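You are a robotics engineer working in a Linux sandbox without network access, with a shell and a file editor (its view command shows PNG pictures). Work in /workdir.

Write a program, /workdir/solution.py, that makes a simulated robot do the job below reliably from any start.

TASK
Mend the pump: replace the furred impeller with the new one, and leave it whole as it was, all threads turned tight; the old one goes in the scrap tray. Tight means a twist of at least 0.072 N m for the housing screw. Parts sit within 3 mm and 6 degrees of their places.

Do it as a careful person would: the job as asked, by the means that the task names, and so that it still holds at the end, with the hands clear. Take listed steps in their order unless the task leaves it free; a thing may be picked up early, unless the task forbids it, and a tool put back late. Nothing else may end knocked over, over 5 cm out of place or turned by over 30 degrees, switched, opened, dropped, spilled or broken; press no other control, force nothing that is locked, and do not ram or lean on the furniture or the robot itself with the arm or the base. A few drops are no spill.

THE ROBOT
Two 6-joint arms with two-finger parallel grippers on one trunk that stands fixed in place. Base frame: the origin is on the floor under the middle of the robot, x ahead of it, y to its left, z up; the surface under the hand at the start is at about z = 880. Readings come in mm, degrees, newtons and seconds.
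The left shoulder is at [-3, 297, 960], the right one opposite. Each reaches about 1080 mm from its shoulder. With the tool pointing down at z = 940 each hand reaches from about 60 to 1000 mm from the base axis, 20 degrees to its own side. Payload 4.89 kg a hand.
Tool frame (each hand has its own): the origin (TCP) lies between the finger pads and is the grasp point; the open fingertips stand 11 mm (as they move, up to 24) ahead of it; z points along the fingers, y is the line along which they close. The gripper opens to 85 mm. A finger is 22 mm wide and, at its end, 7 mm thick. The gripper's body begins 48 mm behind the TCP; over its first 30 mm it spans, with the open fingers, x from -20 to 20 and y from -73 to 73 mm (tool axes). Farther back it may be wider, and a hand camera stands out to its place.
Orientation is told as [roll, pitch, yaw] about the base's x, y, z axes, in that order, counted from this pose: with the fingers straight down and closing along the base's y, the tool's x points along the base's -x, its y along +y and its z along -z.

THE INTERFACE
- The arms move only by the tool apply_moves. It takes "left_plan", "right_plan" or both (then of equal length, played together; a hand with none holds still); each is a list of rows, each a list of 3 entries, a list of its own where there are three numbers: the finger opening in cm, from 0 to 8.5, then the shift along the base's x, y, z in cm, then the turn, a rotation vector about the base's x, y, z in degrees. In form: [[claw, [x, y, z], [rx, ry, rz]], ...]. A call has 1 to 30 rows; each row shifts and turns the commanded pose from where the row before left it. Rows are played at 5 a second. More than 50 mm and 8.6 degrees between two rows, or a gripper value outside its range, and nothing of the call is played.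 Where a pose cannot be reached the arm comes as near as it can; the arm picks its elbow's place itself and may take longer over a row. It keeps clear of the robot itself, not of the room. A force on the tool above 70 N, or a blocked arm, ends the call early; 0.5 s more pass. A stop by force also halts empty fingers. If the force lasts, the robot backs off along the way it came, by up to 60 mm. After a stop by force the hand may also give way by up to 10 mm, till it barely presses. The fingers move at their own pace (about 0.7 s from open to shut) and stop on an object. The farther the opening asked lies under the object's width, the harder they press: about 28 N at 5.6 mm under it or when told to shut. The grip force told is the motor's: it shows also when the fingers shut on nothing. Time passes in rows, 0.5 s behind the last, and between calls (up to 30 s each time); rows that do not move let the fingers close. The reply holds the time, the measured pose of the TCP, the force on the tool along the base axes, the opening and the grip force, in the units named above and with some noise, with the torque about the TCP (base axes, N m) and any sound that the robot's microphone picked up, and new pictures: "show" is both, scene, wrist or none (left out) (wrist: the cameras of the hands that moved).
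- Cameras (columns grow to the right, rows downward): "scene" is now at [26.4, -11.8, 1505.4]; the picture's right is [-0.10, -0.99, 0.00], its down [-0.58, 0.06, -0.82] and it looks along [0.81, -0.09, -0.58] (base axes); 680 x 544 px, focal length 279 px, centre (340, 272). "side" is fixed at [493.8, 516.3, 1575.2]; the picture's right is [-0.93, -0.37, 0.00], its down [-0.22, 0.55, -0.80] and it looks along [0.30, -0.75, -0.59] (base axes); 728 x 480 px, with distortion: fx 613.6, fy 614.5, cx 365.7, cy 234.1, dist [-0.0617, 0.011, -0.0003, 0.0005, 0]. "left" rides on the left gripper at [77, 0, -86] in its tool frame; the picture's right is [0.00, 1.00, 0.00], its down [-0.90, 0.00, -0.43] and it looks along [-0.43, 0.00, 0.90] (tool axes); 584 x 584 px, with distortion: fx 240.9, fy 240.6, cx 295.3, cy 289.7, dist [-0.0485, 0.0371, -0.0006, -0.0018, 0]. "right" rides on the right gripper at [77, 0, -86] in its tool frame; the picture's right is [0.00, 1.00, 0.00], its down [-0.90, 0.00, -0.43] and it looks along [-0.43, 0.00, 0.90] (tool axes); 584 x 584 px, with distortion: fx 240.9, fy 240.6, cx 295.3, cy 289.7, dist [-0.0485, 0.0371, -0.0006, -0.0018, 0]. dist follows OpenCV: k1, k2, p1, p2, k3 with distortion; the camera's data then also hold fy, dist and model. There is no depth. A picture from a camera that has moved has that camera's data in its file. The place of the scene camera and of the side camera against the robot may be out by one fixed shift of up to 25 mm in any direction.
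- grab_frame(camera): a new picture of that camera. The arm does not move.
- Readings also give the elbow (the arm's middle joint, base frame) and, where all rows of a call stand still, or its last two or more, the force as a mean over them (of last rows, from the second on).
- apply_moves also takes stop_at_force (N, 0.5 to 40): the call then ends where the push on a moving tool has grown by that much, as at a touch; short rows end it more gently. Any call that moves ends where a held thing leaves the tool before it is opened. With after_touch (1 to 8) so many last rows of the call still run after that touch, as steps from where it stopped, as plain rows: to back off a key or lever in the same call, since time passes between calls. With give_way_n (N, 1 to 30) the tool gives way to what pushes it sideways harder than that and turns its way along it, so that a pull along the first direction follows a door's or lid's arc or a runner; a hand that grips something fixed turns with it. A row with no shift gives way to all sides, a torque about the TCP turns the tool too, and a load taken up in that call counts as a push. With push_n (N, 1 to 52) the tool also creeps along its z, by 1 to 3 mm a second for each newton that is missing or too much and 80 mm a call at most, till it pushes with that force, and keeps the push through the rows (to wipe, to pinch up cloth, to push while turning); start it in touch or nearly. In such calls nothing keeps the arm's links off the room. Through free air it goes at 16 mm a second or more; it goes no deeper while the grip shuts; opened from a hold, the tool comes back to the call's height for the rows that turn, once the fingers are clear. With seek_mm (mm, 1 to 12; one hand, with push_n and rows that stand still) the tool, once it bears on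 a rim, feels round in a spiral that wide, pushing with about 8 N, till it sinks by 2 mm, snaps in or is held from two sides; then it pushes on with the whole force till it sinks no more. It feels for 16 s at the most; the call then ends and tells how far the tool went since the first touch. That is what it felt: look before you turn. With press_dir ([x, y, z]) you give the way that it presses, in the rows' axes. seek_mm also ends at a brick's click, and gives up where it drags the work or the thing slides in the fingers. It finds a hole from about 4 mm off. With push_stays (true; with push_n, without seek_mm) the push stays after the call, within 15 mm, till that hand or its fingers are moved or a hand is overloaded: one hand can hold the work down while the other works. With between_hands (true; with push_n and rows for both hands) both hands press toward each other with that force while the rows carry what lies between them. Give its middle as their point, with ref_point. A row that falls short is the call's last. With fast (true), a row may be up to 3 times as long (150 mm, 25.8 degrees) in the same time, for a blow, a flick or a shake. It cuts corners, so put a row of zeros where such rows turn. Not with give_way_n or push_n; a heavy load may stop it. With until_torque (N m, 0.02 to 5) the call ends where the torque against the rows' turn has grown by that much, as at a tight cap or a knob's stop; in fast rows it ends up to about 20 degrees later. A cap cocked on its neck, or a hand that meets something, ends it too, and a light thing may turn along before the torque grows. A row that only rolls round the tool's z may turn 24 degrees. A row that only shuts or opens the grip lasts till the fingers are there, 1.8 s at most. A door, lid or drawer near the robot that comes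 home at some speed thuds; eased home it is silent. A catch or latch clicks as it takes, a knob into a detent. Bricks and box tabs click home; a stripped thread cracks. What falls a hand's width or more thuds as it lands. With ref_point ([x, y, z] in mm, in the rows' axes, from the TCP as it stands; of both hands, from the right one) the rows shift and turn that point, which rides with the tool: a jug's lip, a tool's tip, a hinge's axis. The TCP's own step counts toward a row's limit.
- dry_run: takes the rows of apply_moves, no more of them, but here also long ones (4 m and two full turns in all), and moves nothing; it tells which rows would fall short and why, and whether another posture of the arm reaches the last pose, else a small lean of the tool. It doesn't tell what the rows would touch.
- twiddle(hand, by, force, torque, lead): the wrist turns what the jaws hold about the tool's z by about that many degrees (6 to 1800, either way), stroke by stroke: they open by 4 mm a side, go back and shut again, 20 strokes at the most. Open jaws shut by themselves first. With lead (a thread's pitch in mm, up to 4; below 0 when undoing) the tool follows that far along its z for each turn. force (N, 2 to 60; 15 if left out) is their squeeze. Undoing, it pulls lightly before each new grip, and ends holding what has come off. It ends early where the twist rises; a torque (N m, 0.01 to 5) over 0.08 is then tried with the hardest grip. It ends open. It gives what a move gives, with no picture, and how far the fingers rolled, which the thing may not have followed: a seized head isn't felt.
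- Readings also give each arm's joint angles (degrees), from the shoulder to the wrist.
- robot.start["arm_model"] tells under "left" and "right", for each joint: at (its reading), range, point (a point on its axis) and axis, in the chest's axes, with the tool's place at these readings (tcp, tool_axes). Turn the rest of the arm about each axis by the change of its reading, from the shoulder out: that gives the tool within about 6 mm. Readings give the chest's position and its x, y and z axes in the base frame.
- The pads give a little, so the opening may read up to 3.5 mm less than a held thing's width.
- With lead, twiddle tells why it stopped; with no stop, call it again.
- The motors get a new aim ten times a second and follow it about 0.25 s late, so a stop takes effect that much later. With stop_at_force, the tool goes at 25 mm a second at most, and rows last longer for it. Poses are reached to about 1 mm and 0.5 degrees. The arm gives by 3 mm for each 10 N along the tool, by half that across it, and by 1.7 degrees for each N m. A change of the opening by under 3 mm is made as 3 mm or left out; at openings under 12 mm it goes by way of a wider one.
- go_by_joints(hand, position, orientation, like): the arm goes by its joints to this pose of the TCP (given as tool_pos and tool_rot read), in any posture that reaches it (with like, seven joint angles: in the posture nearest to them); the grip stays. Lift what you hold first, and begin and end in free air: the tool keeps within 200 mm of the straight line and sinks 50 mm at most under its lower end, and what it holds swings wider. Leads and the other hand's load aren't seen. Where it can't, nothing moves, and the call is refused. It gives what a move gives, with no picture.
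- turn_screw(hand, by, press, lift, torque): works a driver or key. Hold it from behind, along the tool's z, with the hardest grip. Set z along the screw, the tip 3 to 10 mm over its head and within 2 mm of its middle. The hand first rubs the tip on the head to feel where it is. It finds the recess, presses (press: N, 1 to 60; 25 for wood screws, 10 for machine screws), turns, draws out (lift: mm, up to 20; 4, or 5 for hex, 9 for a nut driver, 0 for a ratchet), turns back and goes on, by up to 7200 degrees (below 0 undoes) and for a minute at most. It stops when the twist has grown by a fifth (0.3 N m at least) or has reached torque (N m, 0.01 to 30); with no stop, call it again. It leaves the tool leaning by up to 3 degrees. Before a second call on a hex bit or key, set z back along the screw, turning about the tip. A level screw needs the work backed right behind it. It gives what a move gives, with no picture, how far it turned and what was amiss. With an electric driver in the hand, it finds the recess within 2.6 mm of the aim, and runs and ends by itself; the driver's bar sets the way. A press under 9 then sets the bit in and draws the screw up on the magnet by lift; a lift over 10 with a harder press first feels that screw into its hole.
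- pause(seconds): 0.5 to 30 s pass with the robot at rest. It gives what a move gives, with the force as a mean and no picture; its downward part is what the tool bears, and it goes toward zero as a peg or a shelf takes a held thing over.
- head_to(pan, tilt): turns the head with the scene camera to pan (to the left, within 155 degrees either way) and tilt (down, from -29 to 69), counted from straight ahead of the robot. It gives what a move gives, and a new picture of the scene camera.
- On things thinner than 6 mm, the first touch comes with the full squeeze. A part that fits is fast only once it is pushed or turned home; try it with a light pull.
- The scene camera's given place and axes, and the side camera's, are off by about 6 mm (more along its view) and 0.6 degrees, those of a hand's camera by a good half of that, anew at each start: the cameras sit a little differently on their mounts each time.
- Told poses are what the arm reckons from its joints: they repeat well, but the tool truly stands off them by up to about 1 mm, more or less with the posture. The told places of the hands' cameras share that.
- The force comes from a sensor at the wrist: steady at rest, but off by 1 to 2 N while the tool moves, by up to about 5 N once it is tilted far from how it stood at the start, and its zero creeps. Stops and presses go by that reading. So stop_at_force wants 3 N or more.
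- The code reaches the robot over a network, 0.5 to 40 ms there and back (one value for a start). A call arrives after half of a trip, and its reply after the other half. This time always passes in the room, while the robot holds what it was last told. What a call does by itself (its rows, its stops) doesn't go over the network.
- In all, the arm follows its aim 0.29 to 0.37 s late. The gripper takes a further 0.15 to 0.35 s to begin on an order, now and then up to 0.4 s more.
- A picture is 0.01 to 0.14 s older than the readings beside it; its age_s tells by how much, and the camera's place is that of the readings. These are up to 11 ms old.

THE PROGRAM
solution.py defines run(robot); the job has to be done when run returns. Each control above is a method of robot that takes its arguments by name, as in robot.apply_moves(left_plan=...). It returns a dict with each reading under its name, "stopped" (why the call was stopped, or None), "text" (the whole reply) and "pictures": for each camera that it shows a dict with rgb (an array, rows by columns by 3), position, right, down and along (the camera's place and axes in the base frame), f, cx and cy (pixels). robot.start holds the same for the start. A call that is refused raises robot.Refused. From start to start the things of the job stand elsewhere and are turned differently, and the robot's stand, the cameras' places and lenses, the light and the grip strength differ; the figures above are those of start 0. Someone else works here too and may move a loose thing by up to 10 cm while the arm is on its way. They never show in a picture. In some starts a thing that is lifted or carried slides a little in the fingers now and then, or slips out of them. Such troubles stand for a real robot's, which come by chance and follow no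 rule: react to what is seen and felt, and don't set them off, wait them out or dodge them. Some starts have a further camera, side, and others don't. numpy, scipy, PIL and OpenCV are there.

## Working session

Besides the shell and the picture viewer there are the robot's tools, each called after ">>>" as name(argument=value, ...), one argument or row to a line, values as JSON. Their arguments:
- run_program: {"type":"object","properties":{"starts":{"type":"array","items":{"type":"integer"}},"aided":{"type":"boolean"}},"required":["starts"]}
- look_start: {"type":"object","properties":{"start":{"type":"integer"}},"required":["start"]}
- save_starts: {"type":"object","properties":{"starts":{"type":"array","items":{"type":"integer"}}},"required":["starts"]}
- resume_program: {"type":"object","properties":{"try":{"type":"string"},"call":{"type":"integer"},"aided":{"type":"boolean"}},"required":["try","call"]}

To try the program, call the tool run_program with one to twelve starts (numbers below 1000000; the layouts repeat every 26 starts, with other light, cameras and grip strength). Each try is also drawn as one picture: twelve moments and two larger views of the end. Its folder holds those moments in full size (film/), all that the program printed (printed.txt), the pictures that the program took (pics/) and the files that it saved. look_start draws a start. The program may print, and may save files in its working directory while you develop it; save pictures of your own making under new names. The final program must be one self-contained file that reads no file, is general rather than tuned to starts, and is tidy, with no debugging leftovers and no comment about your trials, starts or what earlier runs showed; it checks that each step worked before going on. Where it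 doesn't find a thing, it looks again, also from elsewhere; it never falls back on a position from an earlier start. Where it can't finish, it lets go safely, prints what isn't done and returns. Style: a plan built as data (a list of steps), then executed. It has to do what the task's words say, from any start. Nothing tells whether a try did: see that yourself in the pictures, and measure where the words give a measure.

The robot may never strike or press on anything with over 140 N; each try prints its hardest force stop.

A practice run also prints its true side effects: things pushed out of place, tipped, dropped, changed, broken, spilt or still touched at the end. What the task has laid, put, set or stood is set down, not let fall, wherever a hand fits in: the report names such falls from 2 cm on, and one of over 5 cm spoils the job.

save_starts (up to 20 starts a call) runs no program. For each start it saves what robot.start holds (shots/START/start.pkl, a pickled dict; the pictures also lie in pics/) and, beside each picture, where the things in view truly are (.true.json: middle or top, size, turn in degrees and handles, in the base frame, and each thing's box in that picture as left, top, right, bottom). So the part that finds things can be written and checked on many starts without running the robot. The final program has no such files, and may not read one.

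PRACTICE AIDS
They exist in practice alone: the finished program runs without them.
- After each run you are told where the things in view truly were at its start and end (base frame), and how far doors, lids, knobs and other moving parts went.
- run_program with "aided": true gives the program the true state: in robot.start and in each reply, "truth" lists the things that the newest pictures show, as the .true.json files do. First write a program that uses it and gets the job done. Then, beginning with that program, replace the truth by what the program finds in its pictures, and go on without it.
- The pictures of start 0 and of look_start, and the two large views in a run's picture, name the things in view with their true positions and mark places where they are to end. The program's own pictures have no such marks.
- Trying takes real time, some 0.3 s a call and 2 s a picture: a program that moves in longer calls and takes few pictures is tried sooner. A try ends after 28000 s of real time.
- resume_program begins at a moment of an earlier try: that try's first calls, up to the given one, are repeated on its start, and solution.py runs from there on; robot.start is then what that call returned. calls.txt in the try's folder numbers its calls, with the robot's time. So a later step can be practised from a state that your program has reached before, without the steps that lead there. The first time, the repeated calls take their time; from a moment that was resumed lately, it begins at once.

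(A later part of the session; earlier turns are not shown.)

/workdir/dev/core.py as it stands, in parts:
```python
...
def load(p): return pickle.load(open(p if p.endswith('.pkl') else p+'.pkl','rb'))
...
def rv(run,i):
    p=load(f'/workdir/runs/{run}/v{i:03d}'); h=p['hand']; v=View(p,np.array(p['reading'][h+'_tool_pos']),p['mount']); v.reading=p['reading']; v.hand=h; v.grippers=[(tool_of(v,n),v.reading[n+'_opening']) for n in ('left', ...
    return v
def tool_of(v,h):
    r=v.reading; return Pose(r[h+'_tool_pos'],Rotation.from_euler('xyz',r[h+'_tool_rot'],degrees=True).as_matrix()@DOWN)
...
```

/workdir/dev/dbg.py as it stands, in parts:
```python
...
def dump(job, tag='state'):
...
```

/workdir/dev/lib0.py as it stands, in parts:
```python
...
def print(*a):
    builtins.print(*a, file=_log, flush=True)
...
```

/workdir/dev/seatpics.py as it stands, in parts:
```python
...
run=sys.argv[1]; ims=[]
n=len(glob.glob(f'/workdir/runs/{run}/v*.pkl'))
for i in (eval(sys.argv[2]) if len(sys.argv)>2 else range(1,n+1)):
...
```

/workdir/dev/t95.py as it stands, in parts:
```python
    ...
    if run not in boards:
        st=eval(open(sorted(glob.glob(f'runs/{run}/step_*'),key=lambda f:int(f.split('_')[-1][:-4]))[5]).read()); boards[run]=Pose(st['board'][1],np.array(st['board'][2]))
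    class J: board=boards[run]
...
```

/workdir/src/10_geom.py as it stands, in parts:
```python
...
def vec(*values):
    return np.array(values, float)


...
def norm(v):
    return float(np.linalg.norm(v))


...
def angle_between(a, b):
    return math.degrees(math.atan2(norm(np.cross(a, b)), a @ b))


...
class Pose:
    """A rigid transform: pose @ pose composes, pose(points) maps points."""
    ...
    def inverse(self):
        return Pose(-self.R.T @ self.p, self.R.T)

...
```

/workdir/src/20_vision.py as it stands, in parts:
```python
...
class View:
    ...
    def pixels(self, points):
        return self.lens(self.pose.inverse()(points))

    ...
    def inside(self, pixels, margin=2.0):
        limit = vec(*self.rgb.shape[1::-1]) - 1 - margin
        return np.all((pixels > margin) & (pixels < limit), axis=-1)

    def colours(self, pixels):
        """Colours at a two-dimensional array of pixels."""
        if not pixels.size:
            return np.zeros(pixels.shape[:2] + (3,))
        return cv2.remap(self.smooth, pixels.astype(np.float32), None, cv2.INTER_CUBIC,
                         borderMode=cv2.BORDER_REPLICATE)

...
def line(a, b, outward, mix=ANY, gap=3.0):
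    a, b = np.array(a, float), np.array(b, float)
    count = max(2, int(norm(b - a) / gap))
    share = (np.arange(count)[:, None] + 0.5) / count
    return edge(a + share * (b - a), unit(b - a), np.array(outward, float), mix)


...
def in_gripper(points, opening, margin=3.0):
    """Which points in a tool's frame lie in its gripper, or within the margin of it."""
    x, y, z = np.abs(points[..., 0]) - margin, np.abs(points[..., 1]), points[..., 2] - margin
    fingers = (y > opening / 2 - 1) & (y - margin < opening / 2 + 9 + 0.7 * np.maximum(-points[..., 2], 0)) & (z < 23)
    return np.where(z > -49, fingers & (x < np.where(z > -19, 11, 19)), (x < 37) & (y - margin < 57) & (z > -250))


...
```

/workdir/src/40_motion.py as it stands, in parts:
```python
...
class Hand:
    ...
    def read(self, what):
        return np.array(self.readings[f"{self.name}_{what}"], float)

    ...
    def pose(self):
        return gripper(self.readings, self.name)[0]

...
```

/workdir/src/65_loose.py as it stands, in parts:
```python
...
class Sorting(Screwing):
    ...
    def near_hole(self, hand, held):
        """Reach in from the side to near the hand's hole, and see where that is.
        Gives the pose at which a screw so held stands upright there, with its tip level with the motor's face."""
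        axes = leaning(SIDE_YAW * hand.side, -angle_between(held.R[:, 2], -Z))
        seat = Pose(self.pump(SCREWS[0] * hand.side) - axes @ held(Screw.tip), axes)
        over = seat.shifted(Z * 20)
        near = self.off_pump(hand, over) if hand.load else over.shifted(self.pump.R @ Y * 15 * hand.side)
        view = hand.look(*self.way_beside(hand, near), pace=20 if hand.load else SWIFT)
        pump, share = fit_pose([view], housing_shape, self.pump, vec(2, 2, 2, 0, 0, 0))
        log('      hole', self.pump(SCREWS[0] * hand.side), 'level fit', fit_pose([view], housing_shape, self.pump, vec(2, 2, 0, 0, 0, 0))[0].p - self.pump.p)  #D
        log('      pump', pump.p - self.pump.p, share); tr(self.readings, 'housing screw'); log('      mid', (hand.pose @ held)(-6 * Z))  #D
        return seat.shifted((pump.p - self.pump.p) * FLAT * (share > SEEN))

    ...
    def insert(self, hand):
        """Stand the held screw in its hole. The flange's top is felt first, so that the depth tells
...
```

```bash
cd /workdir; awk '/STEP put in the right/,0' runs/056_start227/log.txt | grep -v "sink" | cut -c1-220 | head -120; grep -n "" runs/056_start227/calls.txt | tail -75 | cut -c1-200
```

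```text
STEP put in the right screw t 777.1
  pic 75 right
      speck -10.0 [ 682.76 -170.69  883.58] 99.56 0.71258307
      mid [ 683.73 -176.48  882.33]
      room 0 0 [-5.5  0.  20. ]
grip t 795.4 right [682.0, -164.8, 904.1] [-0.3, 0.1, -80.5] F [0.1, -0.1, 1.1] T [-0.01, 0.0, 0.02] op 8.9 21.1 J 87.6 91.2 
   STOP right 798.1 stopped in row 5 (right hand): the held thing left the tool; the commanded pose is now the measured one
TROUBLE the screw has slipped out of the right hand t 798.1
STEP put in the right screw t 808.0
  pic 76 right
  pic 77 right
      hole [795.43 -68.45 954.74] level fit [-0.75  0.36  0.  ]
      pump [-0.63  0.74 -0.37] 0.67
      mid [795.19 -83.7  982.2 ]
grip t 831.5 right [798.6, -86.2, 977.7] [-1.2, 77.9, -80.8] F [-0.6, -0.9, 4.4] T [-0.6, -0.23, -0.11] op 0.0 18.2 J 56.2 42.9 
  pic 78 right
  pic 79 right
  pic 80 right
      speck -10.0 [ 684.9  -200.89  883.64] 120.04 0.58306825
      speck -10.0 [596.05  52.36 883.49] -102.44 0.56921244
  pic 81 right
  pic 82 right
  pic 83 right
  pic 84 right
      speck -10.0 [ 998.07 -166.83  883.79] 114.5 0.6630337
      speck -10.0 [989.65 -80.79 883.75] -164.49 0.59983766
      speck -10.0 [994.54 -13.01 883.59] -164.36 0.6178999
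  pic 85 right
      speck -10.0 [718.53 104.68 883.7 ] -110.48 0.57078695
  pic 86 right
  pic 87 right
      speck -10.0 [924.16  31.93 883.68] 126.11 0.6511011
TROUBLE the screw is not to be found t 898.1
STEP put in the right screw t 898.1
  pic 88 right
      hole [795.43 -68.45 954.74] level fit [-0.72  0.58  0.  ]
      pump [-0.65  1.03 -0.4 ] 0.67
      mid [796.11 -83.15 982.89]
grip t 915.2 right [798.4, -86.5, 977.1] [1.2, 78.0, -79.2] F [-0.1, -1.0, 4.2] T [-0.57, -0.2, -0.03] op 0.0 17.4 J 57.9 43.9 
  pic 89 right
      speck -10.0 [975.84 -88.47 883.87] 125.58 0.6202605
      speck -10.0 [999.06  28.3  883.71] -175.28 0.59975874
  pic 90 right
  pic 91 right
      speck -10.0 [ 684.09 -202.87  883.81] 137.01 0.6190053
      speck -10.0 [595.65  52.92 883.65] -104.58 0.52774286
   STOP right 942.1 stopped in row 13 (right hand): the force on the tool passed its limit at 70 N (the readings are from after the stop); the commanded pose is now the m
TROUBLE the right hand was stopped on its way: stopped in row 13 (right hand): the force on the tool passed its limit at 70 N (the readings are from after the stop); the commanded pose is now the measured one t 942.1
STEP put in the right screw t 947.6
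   STOP right 950.2 stopped in row 11 (right hand): the force on the tool passed its limit at 70 N (the readings are from after the stop); the commanded pose is now the m
TROUBLE the right hand was stopped on its way: stopped in row 11 (right hand): the force on the tool passed its limit at 70 N (the readings are from after the stop); the commanded pose is now the measured one t 950.2
STEP put in the right screw t 955.7
TROUBLE the right hand fell short of its goal t 959.3
366:366 769.7 s apply_moves
367:367 770.9 s apply_moves
368:368 772.1 s apply_moves
369:369 773.3 s apply_moves
370:370 774.5 s apply_moves
371:371 775.7 s apply_moves
372:372 777.1 s apply_moves
373:373 777.1 s grab_frame
374:374 781.4 s apply_moves
375:375 785.0 s apply_moves
376:376 787.6 s apply_moves
377:377 789.2 s apply_moves
378:378 790.4 s apply_moves
379:379 791.6 s apply_moves
380:380 793.4 s apply_moves
381:381 794.6 s apply_moves
382:382 795.4 s apply_moves
383:383 796.8 s apply_moves
384:384 798.1 s apply_moves
385:385 798.1 s grab_frame
386:386 799.3 s apply_moves
387:387 801.9 s apply_moves
388:388 803.5 s apply_moves
389:389 806.1 s apply_moves
390:390 808.0 s apply_moves
391:391 809.0 s apply_moves
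392:392 815.6 s apply_moves
393:393 816.4 s apply_moves
394:394 823.8 s apply_moves
395:395 825.5 s apply_moves
396:396 826.7 s apply_moves
397:397 827.9 s apply_moves
398:398 829.5 s apply_moves
399:399 830.7 s apply_moves
400:400 831.5 s apply_moves
401:401 832.7 s apply_moves
402:402 834.1 s apply_moves
403:403 839.2 s apply_moves
404:404 845.2 s apply_moves
405:405 851.5 s apply_moves
406:406 860.2 s apply_moves
407:407 867.6 s apply_moves
408:408 871.9 s apply_moves
409:409 878.1 s apply_moves
410:410 884.5 s apply_moves
411:411 892.9 s apply_moves
412:412 898.1 s apply_moves
413:413 902.4 s grab_frame
414:414 907.5 s apply_moves
415:415 909.2 s apply_moves
416:416 910.4 s apply_moves
417:417 911.6 s apply_moves
418:418 913.2 s apply_moves
419:419 914.4 s apply_moves
420:420 915.2 s apply_moves
421:421 916.6 s apply_moves
422:422 918.0 s apply_moves
423:423 923.4 s apply_moves
424:424 929.2 s apply_moves
425:425 935.1 s apply_moves
426:426 942.1 s apply_moves
427:427 942.1 s grab_frame
428:428 943.4 s apply_moves
429:429 946.0 s apply_moves
430:430 947.6 s apply_moves
431:431 950.2 s apply_moves
432:432 950.2 s grab_frame
433:433 951.5 s apply_moves
434:434 954.1 s apply_moves
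435:435 955.7 s apply_moves
436:436 959.3 s apply_moves
437:437 959.3 s grab_frame
438:438 962.0 s apply_moves
439:439 964.7 s apply_moves
440:440 967.5 s apply_moves
```

View /workdir/runs/056_start227/film.png

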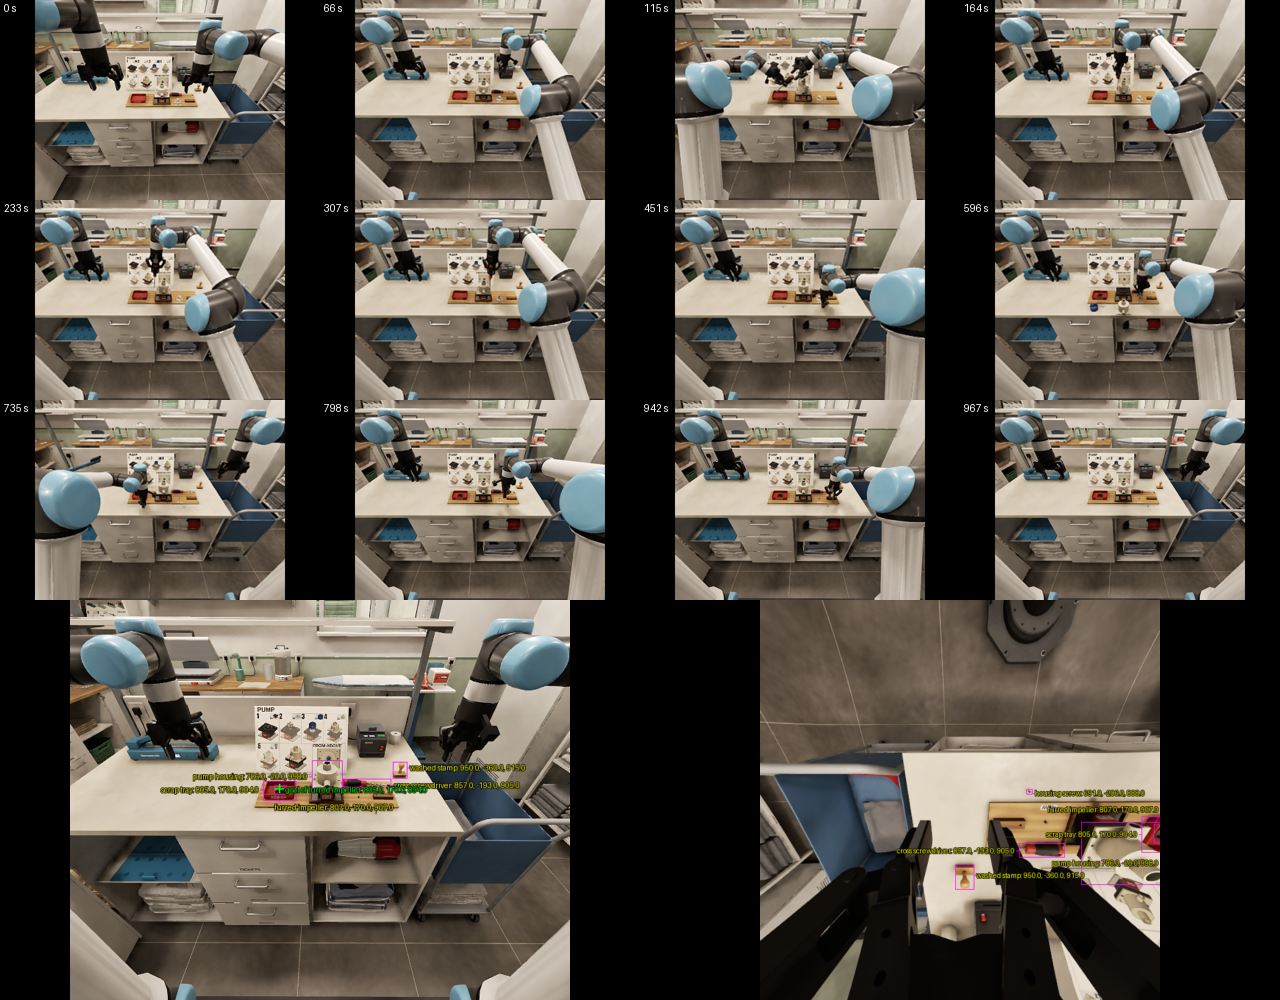

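```bash
cd /workdir && ls runs/056_start227/film runs/056_start227/pics | tail -40; python3 - <<'E'
import sys; sys.path.insert(0,'/workdir/dev')
from core import *
ims=[]
for i in (76,80,81,91):
    v=rv('056_start227',i); print(i, tool_of(v,'right').p, v.reading['right_tool_rot'], v.reading['right_joint angles'])
    ims.append(cv2.resize(v.rgb,None,fx=1.5,fy=1.5,interpolation=cv2.INTER_CUBIC))
cv2.imwrite('/tmp/a.png',np.vstack([np.hstack(ims[:2]),np.hstack(ims[2:])])[...,::-1])
E
```

```text
450_right.json
450_right.png
452_right.json
452_right.png
453_right.json
453_right.png
454_right.json
454_right.png
455_right.json
455_right.png
456_right.json
456_right.png
457_right.json
457_right.png
458_right.json
458_right.png
460_right.json
460_right.png
461_scene.json
461_scene.png
462_right.json
462_right.png
471_right.json
471_right.png
472_right.json
472_right.png
473_right.json
473_right.png
474_right.json
474_right.png
475_scene.json
475_scene.png
479_right.json
479_right.png
480_scene.json
480_scene.png
484_right.json
484_right.png
485_scene.json
485_scene.png
76 [ 657.5 -105.1  918.7] [0.2, 0.0, 110.7] [16.4, 29.5, 0.0, 86.0, 115.3, 90.0, -94.4]
80 [ 670.2  -77.2 1076.1] [0.0, -0.1, 29.4] [18.3, 27.3, 0.0, 65.5, 92.9, 89.9, -11.1]
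81 [ 713.9 -280.   917.9] [0.2, -0.3, -70.4] [0.6, 28.5, 0.0, 87.9, 116.6, 90.2, 71.1]
91 [ 670.   -76.2 1075.8] [-0.3, -0.3, 29.2] [18.4, 27.3, 0.0, 65.7, 93.3, 90.2, -10.7]
```

View /tmp/a.png

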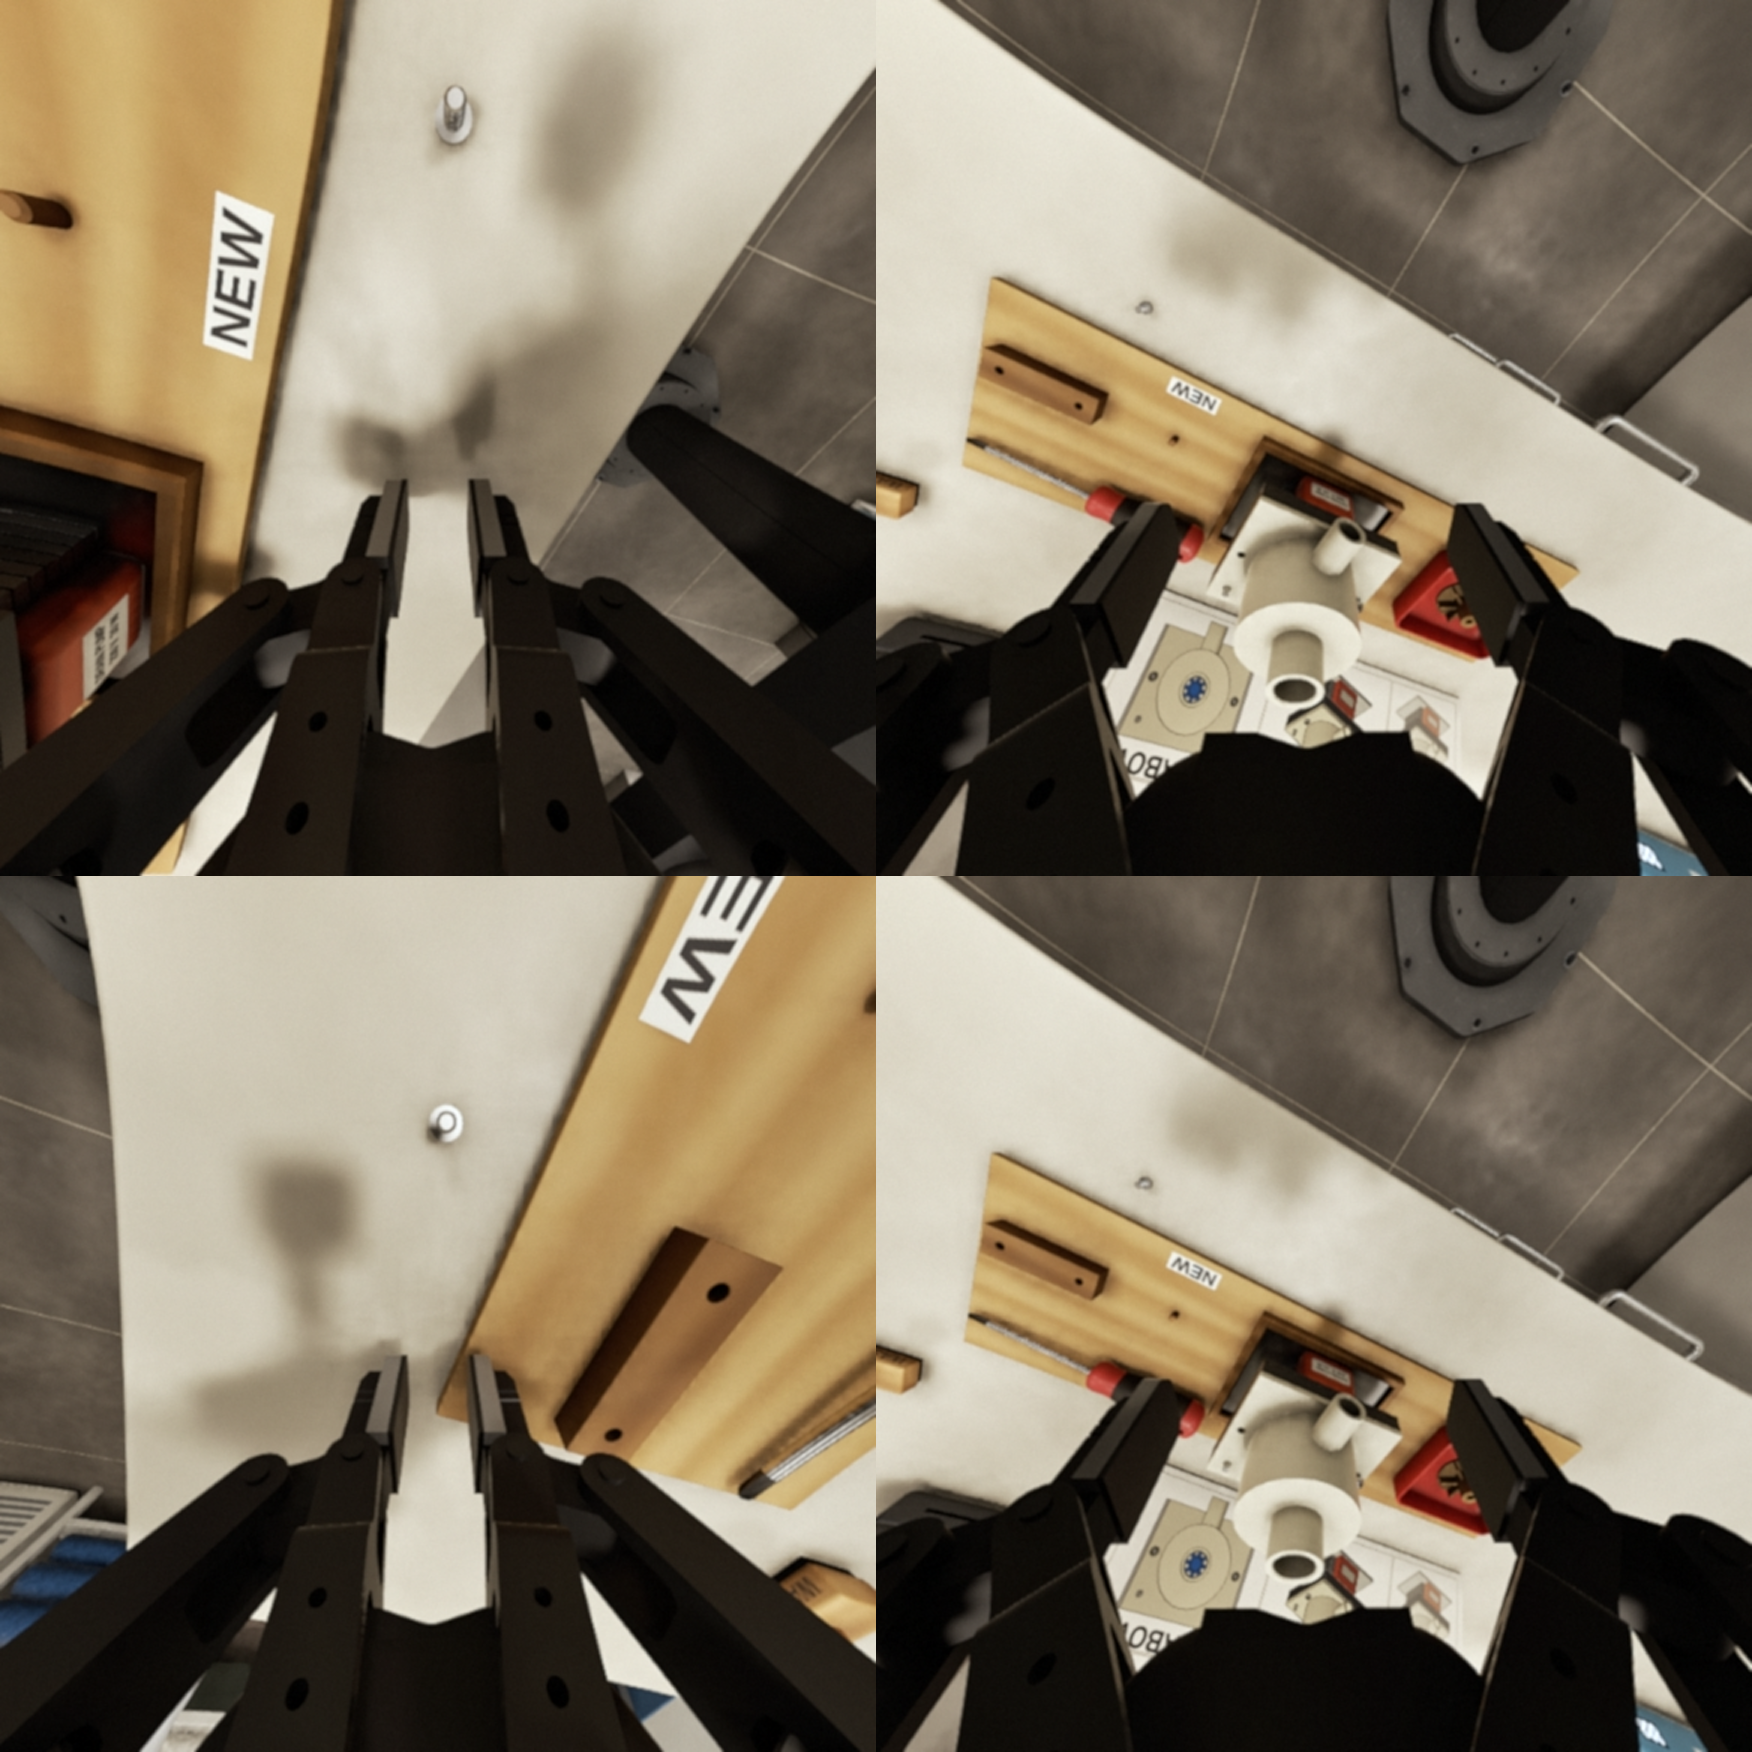

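```bash
cd /workdir && python3 - <<'E'
import sys; sys.path.insert(0,'/workdir/dev')
from core import *
def board_of(run):
    st=eval(open(sorted(glob.glob(f'runs/{run}/step_*'),key=lambda f:int(f.split('_')[-1][:-4]))[5]).read()); return Pose(st['board'][1],np.array(st['board'][2]))
ims=[]
for run in ('056_start227','056_start224','056_start232','056_start233'):
    b=board_of(run)
    best=None
    for f in sorted(glob.glob(f'runs/{run}/v*.pkl')):
        i=int(f[-7:-4])
        if i<7: continue
        v=rv(run,i); c=b(vec(-20,-190,16)); way=v.pose.p-c
        if v.inside(v.pixels(b(vec(-20,-270,16))),20) and v.inside(v.pixels(b(vec(-20,-120,16))),20) and v.pixels(c)[1]<300:
            s=angle_between(way,Z)+norm(way)/20
            if not best or s<best[0]: best=(s,i,v)
    v=best[2]; print(run,best[:2],b.p)
    xs=np.arange(-80,100,.5); ys=np.arange(-290,-60,.5)
    g=b(np.stack(np.broadcast_arrays(xs[:,None],ys[None,:],16.),-1))
    im=np.clip(v.colours(v.pixels(g)),0,255).astype(np.uint8).copy()
    for x in range(-80,100,20): cv2.line(im,(0,int((x+80)*2)),(8,int((x+80)*2)),(255,0,0)); cv2.putText(im,str(x),(10,int((x+80)*2)+4),0,.35,(255,0,0))
    for y in range(-280,-60,20): cv2.line(im,(int((y+290)*2),0),(int((y+290)*2),8),(255,0,0)); cv2.putText(im,str(y),(int((y+290)*2)-14,18),0,.3,(255,0,0))
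    ims.append(cv2.resize(im,None,fx=2,fy=2))
cv2.imwrite('/tmp/a.png',np.vstack([np.hstack(ims[:2]),np.hstack(ims[2:])])[...,::-1])
E
```

```text
056_start227 (18.098429901697656, 58) [795.06437093 -20.18667556 888.73681051]
056_start224 (19.97112583780062, 10) [794.07811809  27.67678817 889.01284966]
056_start232 (17.15529005892307, 77) [ 845.08727566 -119.82353263  889.21229163]
056_start233 (25.542902867670314, 73) [744.78172153  79.88425009 889.62875746]
```

View /tmp/a.png

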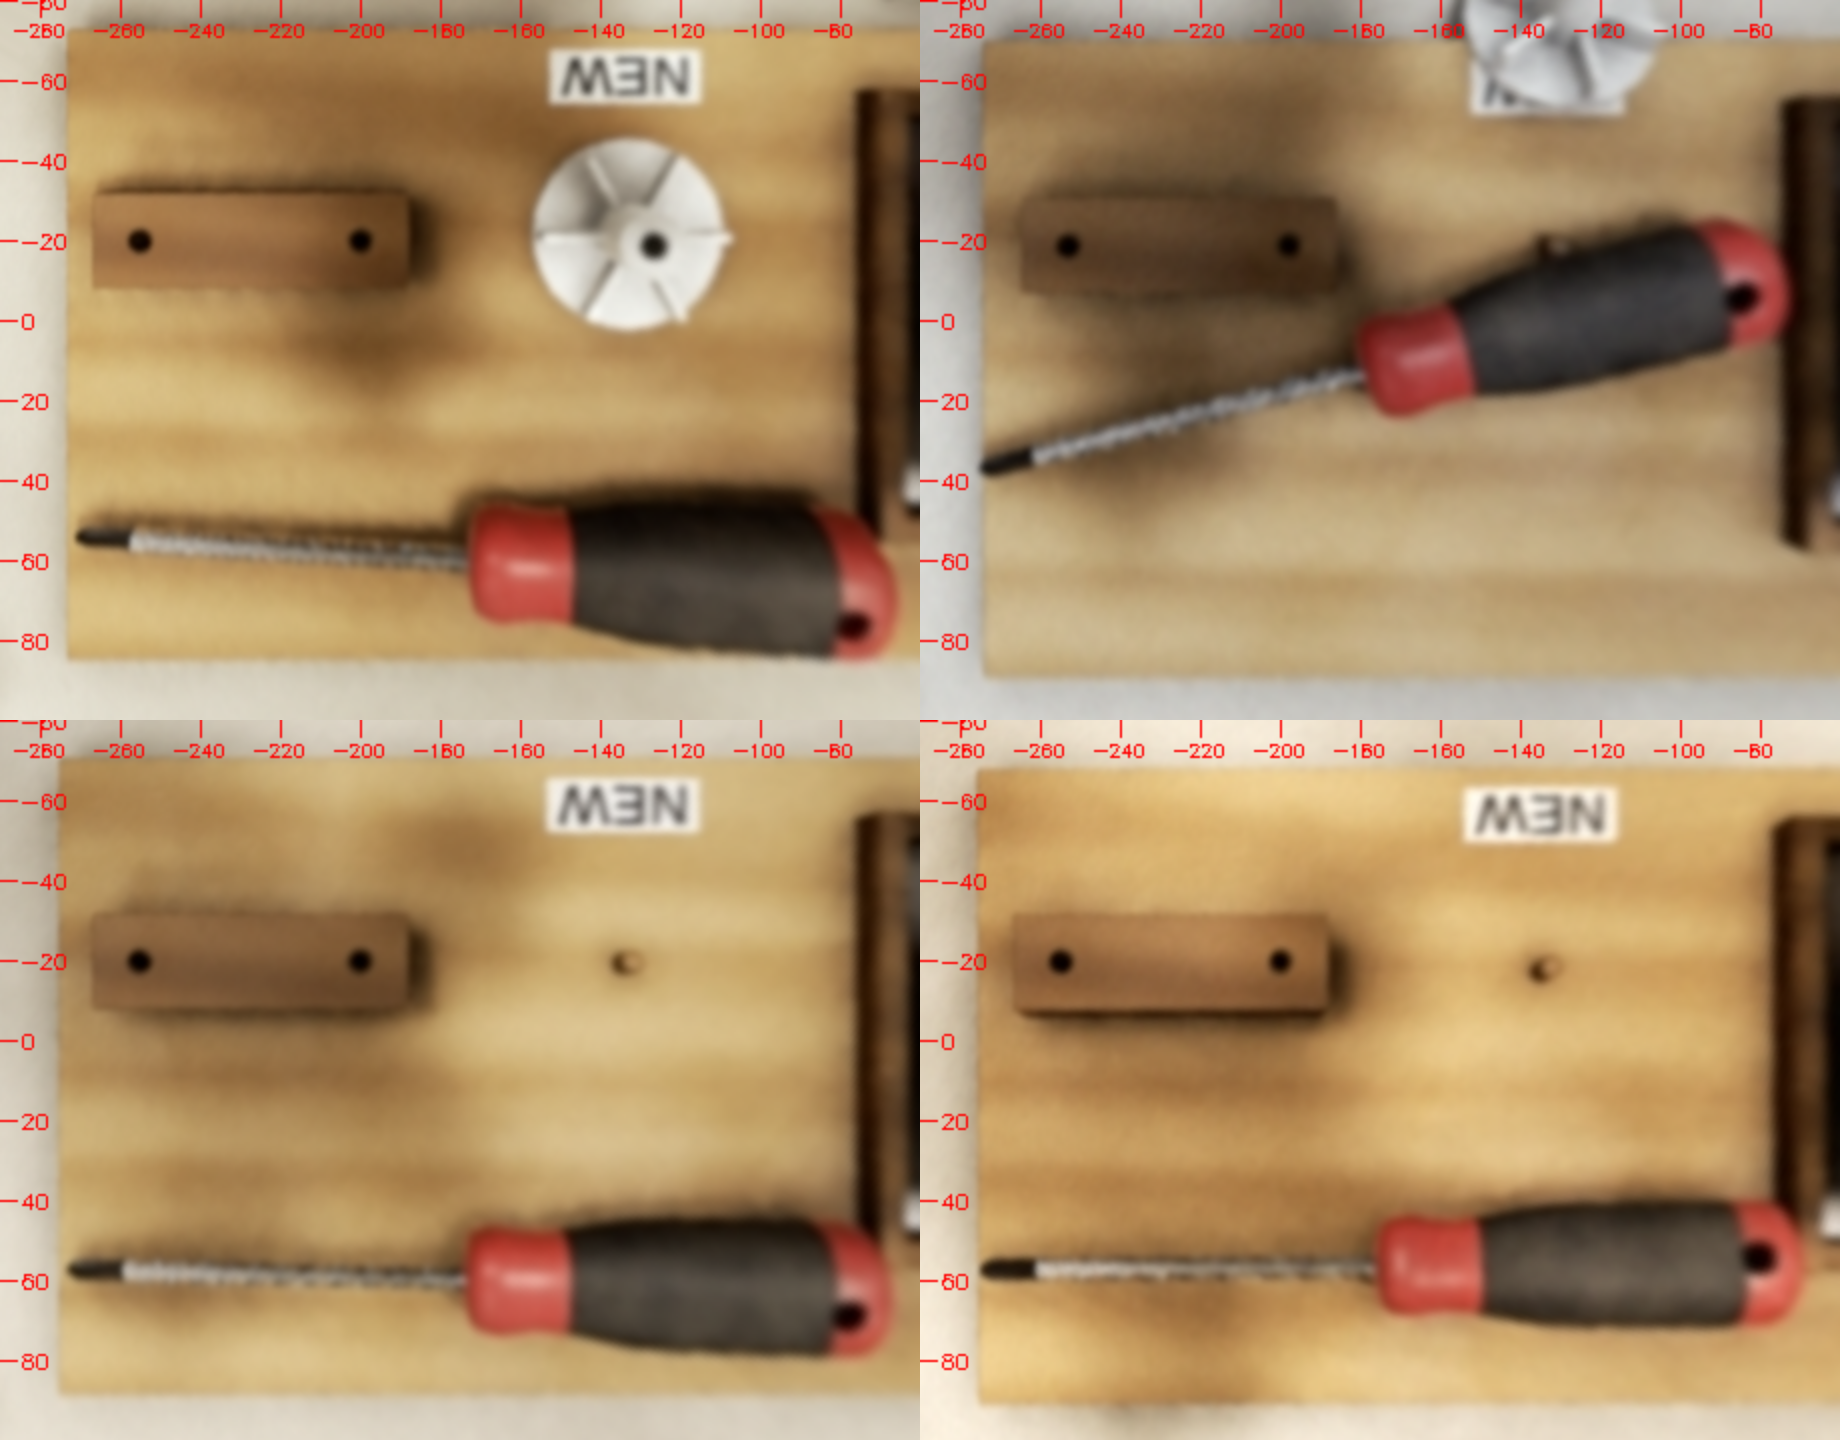

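```bash
cd /workdir && cat > dev/t96.py <<'E'
import sys; sys.path.insert(0,'/workdir/dev')
from core import *
cases=[]
for d in sorted(glob.glob('runs/05[23456]_start*')):
    run=d.split('/')[1]; seen={}
    for f in sorted(glob.glob(d+'/v*.pkl')):
        i=int(f[-7:-4]); p=load(f); T=p['reading'].get('truth') or []
        S=[t for t in T if t['name']=='housing screw']
        if run=='056_start227' and i>=76: S=[dict(centre=[691,-206,888],tilt=180)]
        v=None
        for t in S:
            c=vec(*t['centre'])
            if 20<t['tilt']<160 or c[2]>902: continue
            v=v or rv(run,i); way=v.pose.p-c
            if norm(way)<330 and angle_between(way,Z)<42 and v.inside(v.pixels(c),40) and not any(in_gripper(g.inverse()(c+way*np.linspace(0,1,60)[:,None]),o,6).any() for g,o in v.grippers):
                key=(tuple(np.round(c/5)),norm(way)<180,round(angle_between(way,Z)/8))
                seen[key]=seen.get(key,0)+1
                if seen[key]<=1: cases.append((run,i,c,t['tilt'],norm(way)))
pickle.dump(cases,open('/tmp/standcases.pkl','wb'))
ims=[]
for run,i,c,tilt,d in cases:
    print(run,i,c,tilt,round(d)); v=rv(run,i); q=v.pixels(c); h=int(22*241/d)
    M=np.array([[100/h,0,100-q[0]*100/h],[0,100/h,100-q[1]*100/h]])
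    im=cv2.warpAffine(v.rgb,M,(200,200),flags=cv2.INTER_CUBIC); cv2.putText(im,f'{run[-3:]} {i} {d:.0f}',(3,14),0,.5,(255,0,0),1); ims.append(im)
while len(ims)%8: ims.append(ims[0]*0)
cv2.imwrite('/tmp/a.png',np.vstack([np.hstack(ims[k:k+8]) for k in range(0,len(ims),8)])[...,::-1])
E
python3 dev/t96.py
```

```text
053_start375 89 [ 851. -196.  898.] 180 161
053_start375 90 [ 851. -196.  898.] 180 281
053_start375 94 [ 851. -196.  898.] 180 173
053_start375 96 [ 851. -196.  898.] 180 327
053_start375 101 [ 851. -196.  898.] 180 195
053_start375 128 [ 851. -196.  898.] 180 124
054_start378 83 [762. 122. 898.] 0 147
054_start378 84 [762. 122. 898.] 0 268
054_start378 86 [762. 122. 898.] 0 304
054_start378 87 [762. 122. 898.] 0 322
054_start378 91 [762. 122. 898.] 0 260
054_start378 97 [762. 122. 898.] 0 297
054_start378 109 [762. 122. 898.] 0 298
054_start383 46 [ 744. -128.  898.] 0 294
054_start383 47 [ 744. -128.  898.] 0 270
054_start383 53 [ 744. -128.  898.] 0 276
054_start383 54 [ 744. -128.  898.] 0 252
054_start383 65 [ 744. -128.  898.] 0 278
054_start383 68 [ 744. -128.  898.] 0 167
054_start383 118 [ 744. -128.  898.] 0 124
054_start388 45 [801. -17. 898.] 0 296
054_start388 47 [801. -17. 898.] 0 304
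054_start388 52 [801. -17. 898.] 0 238
054_start388 53 [801. -17. 898.] 0 228
054_start388 60 [801. -17. 898.] 0 130
054_start388 62 [801. -17. 898.] 0 238
055_start393 76 [632. -79. 888.] 180 116
055_start393 77 [632. -79. 888.] 180 285
055_start393 78 [632. -79. 888.] 180 280
055_start393 86 [632. -79. 888.] 180 296
055_start393 89 [632. -79. 888.] 180 253
056_start227 76 [ 691. -206.  888.] 180 113
056_start227 78 [ 691. -206.  888.] 180 275
056_start227 80 [ 691. -206.  888.] 180 294
056_start227 81 [ 691. -206.  888.] 180 107
```

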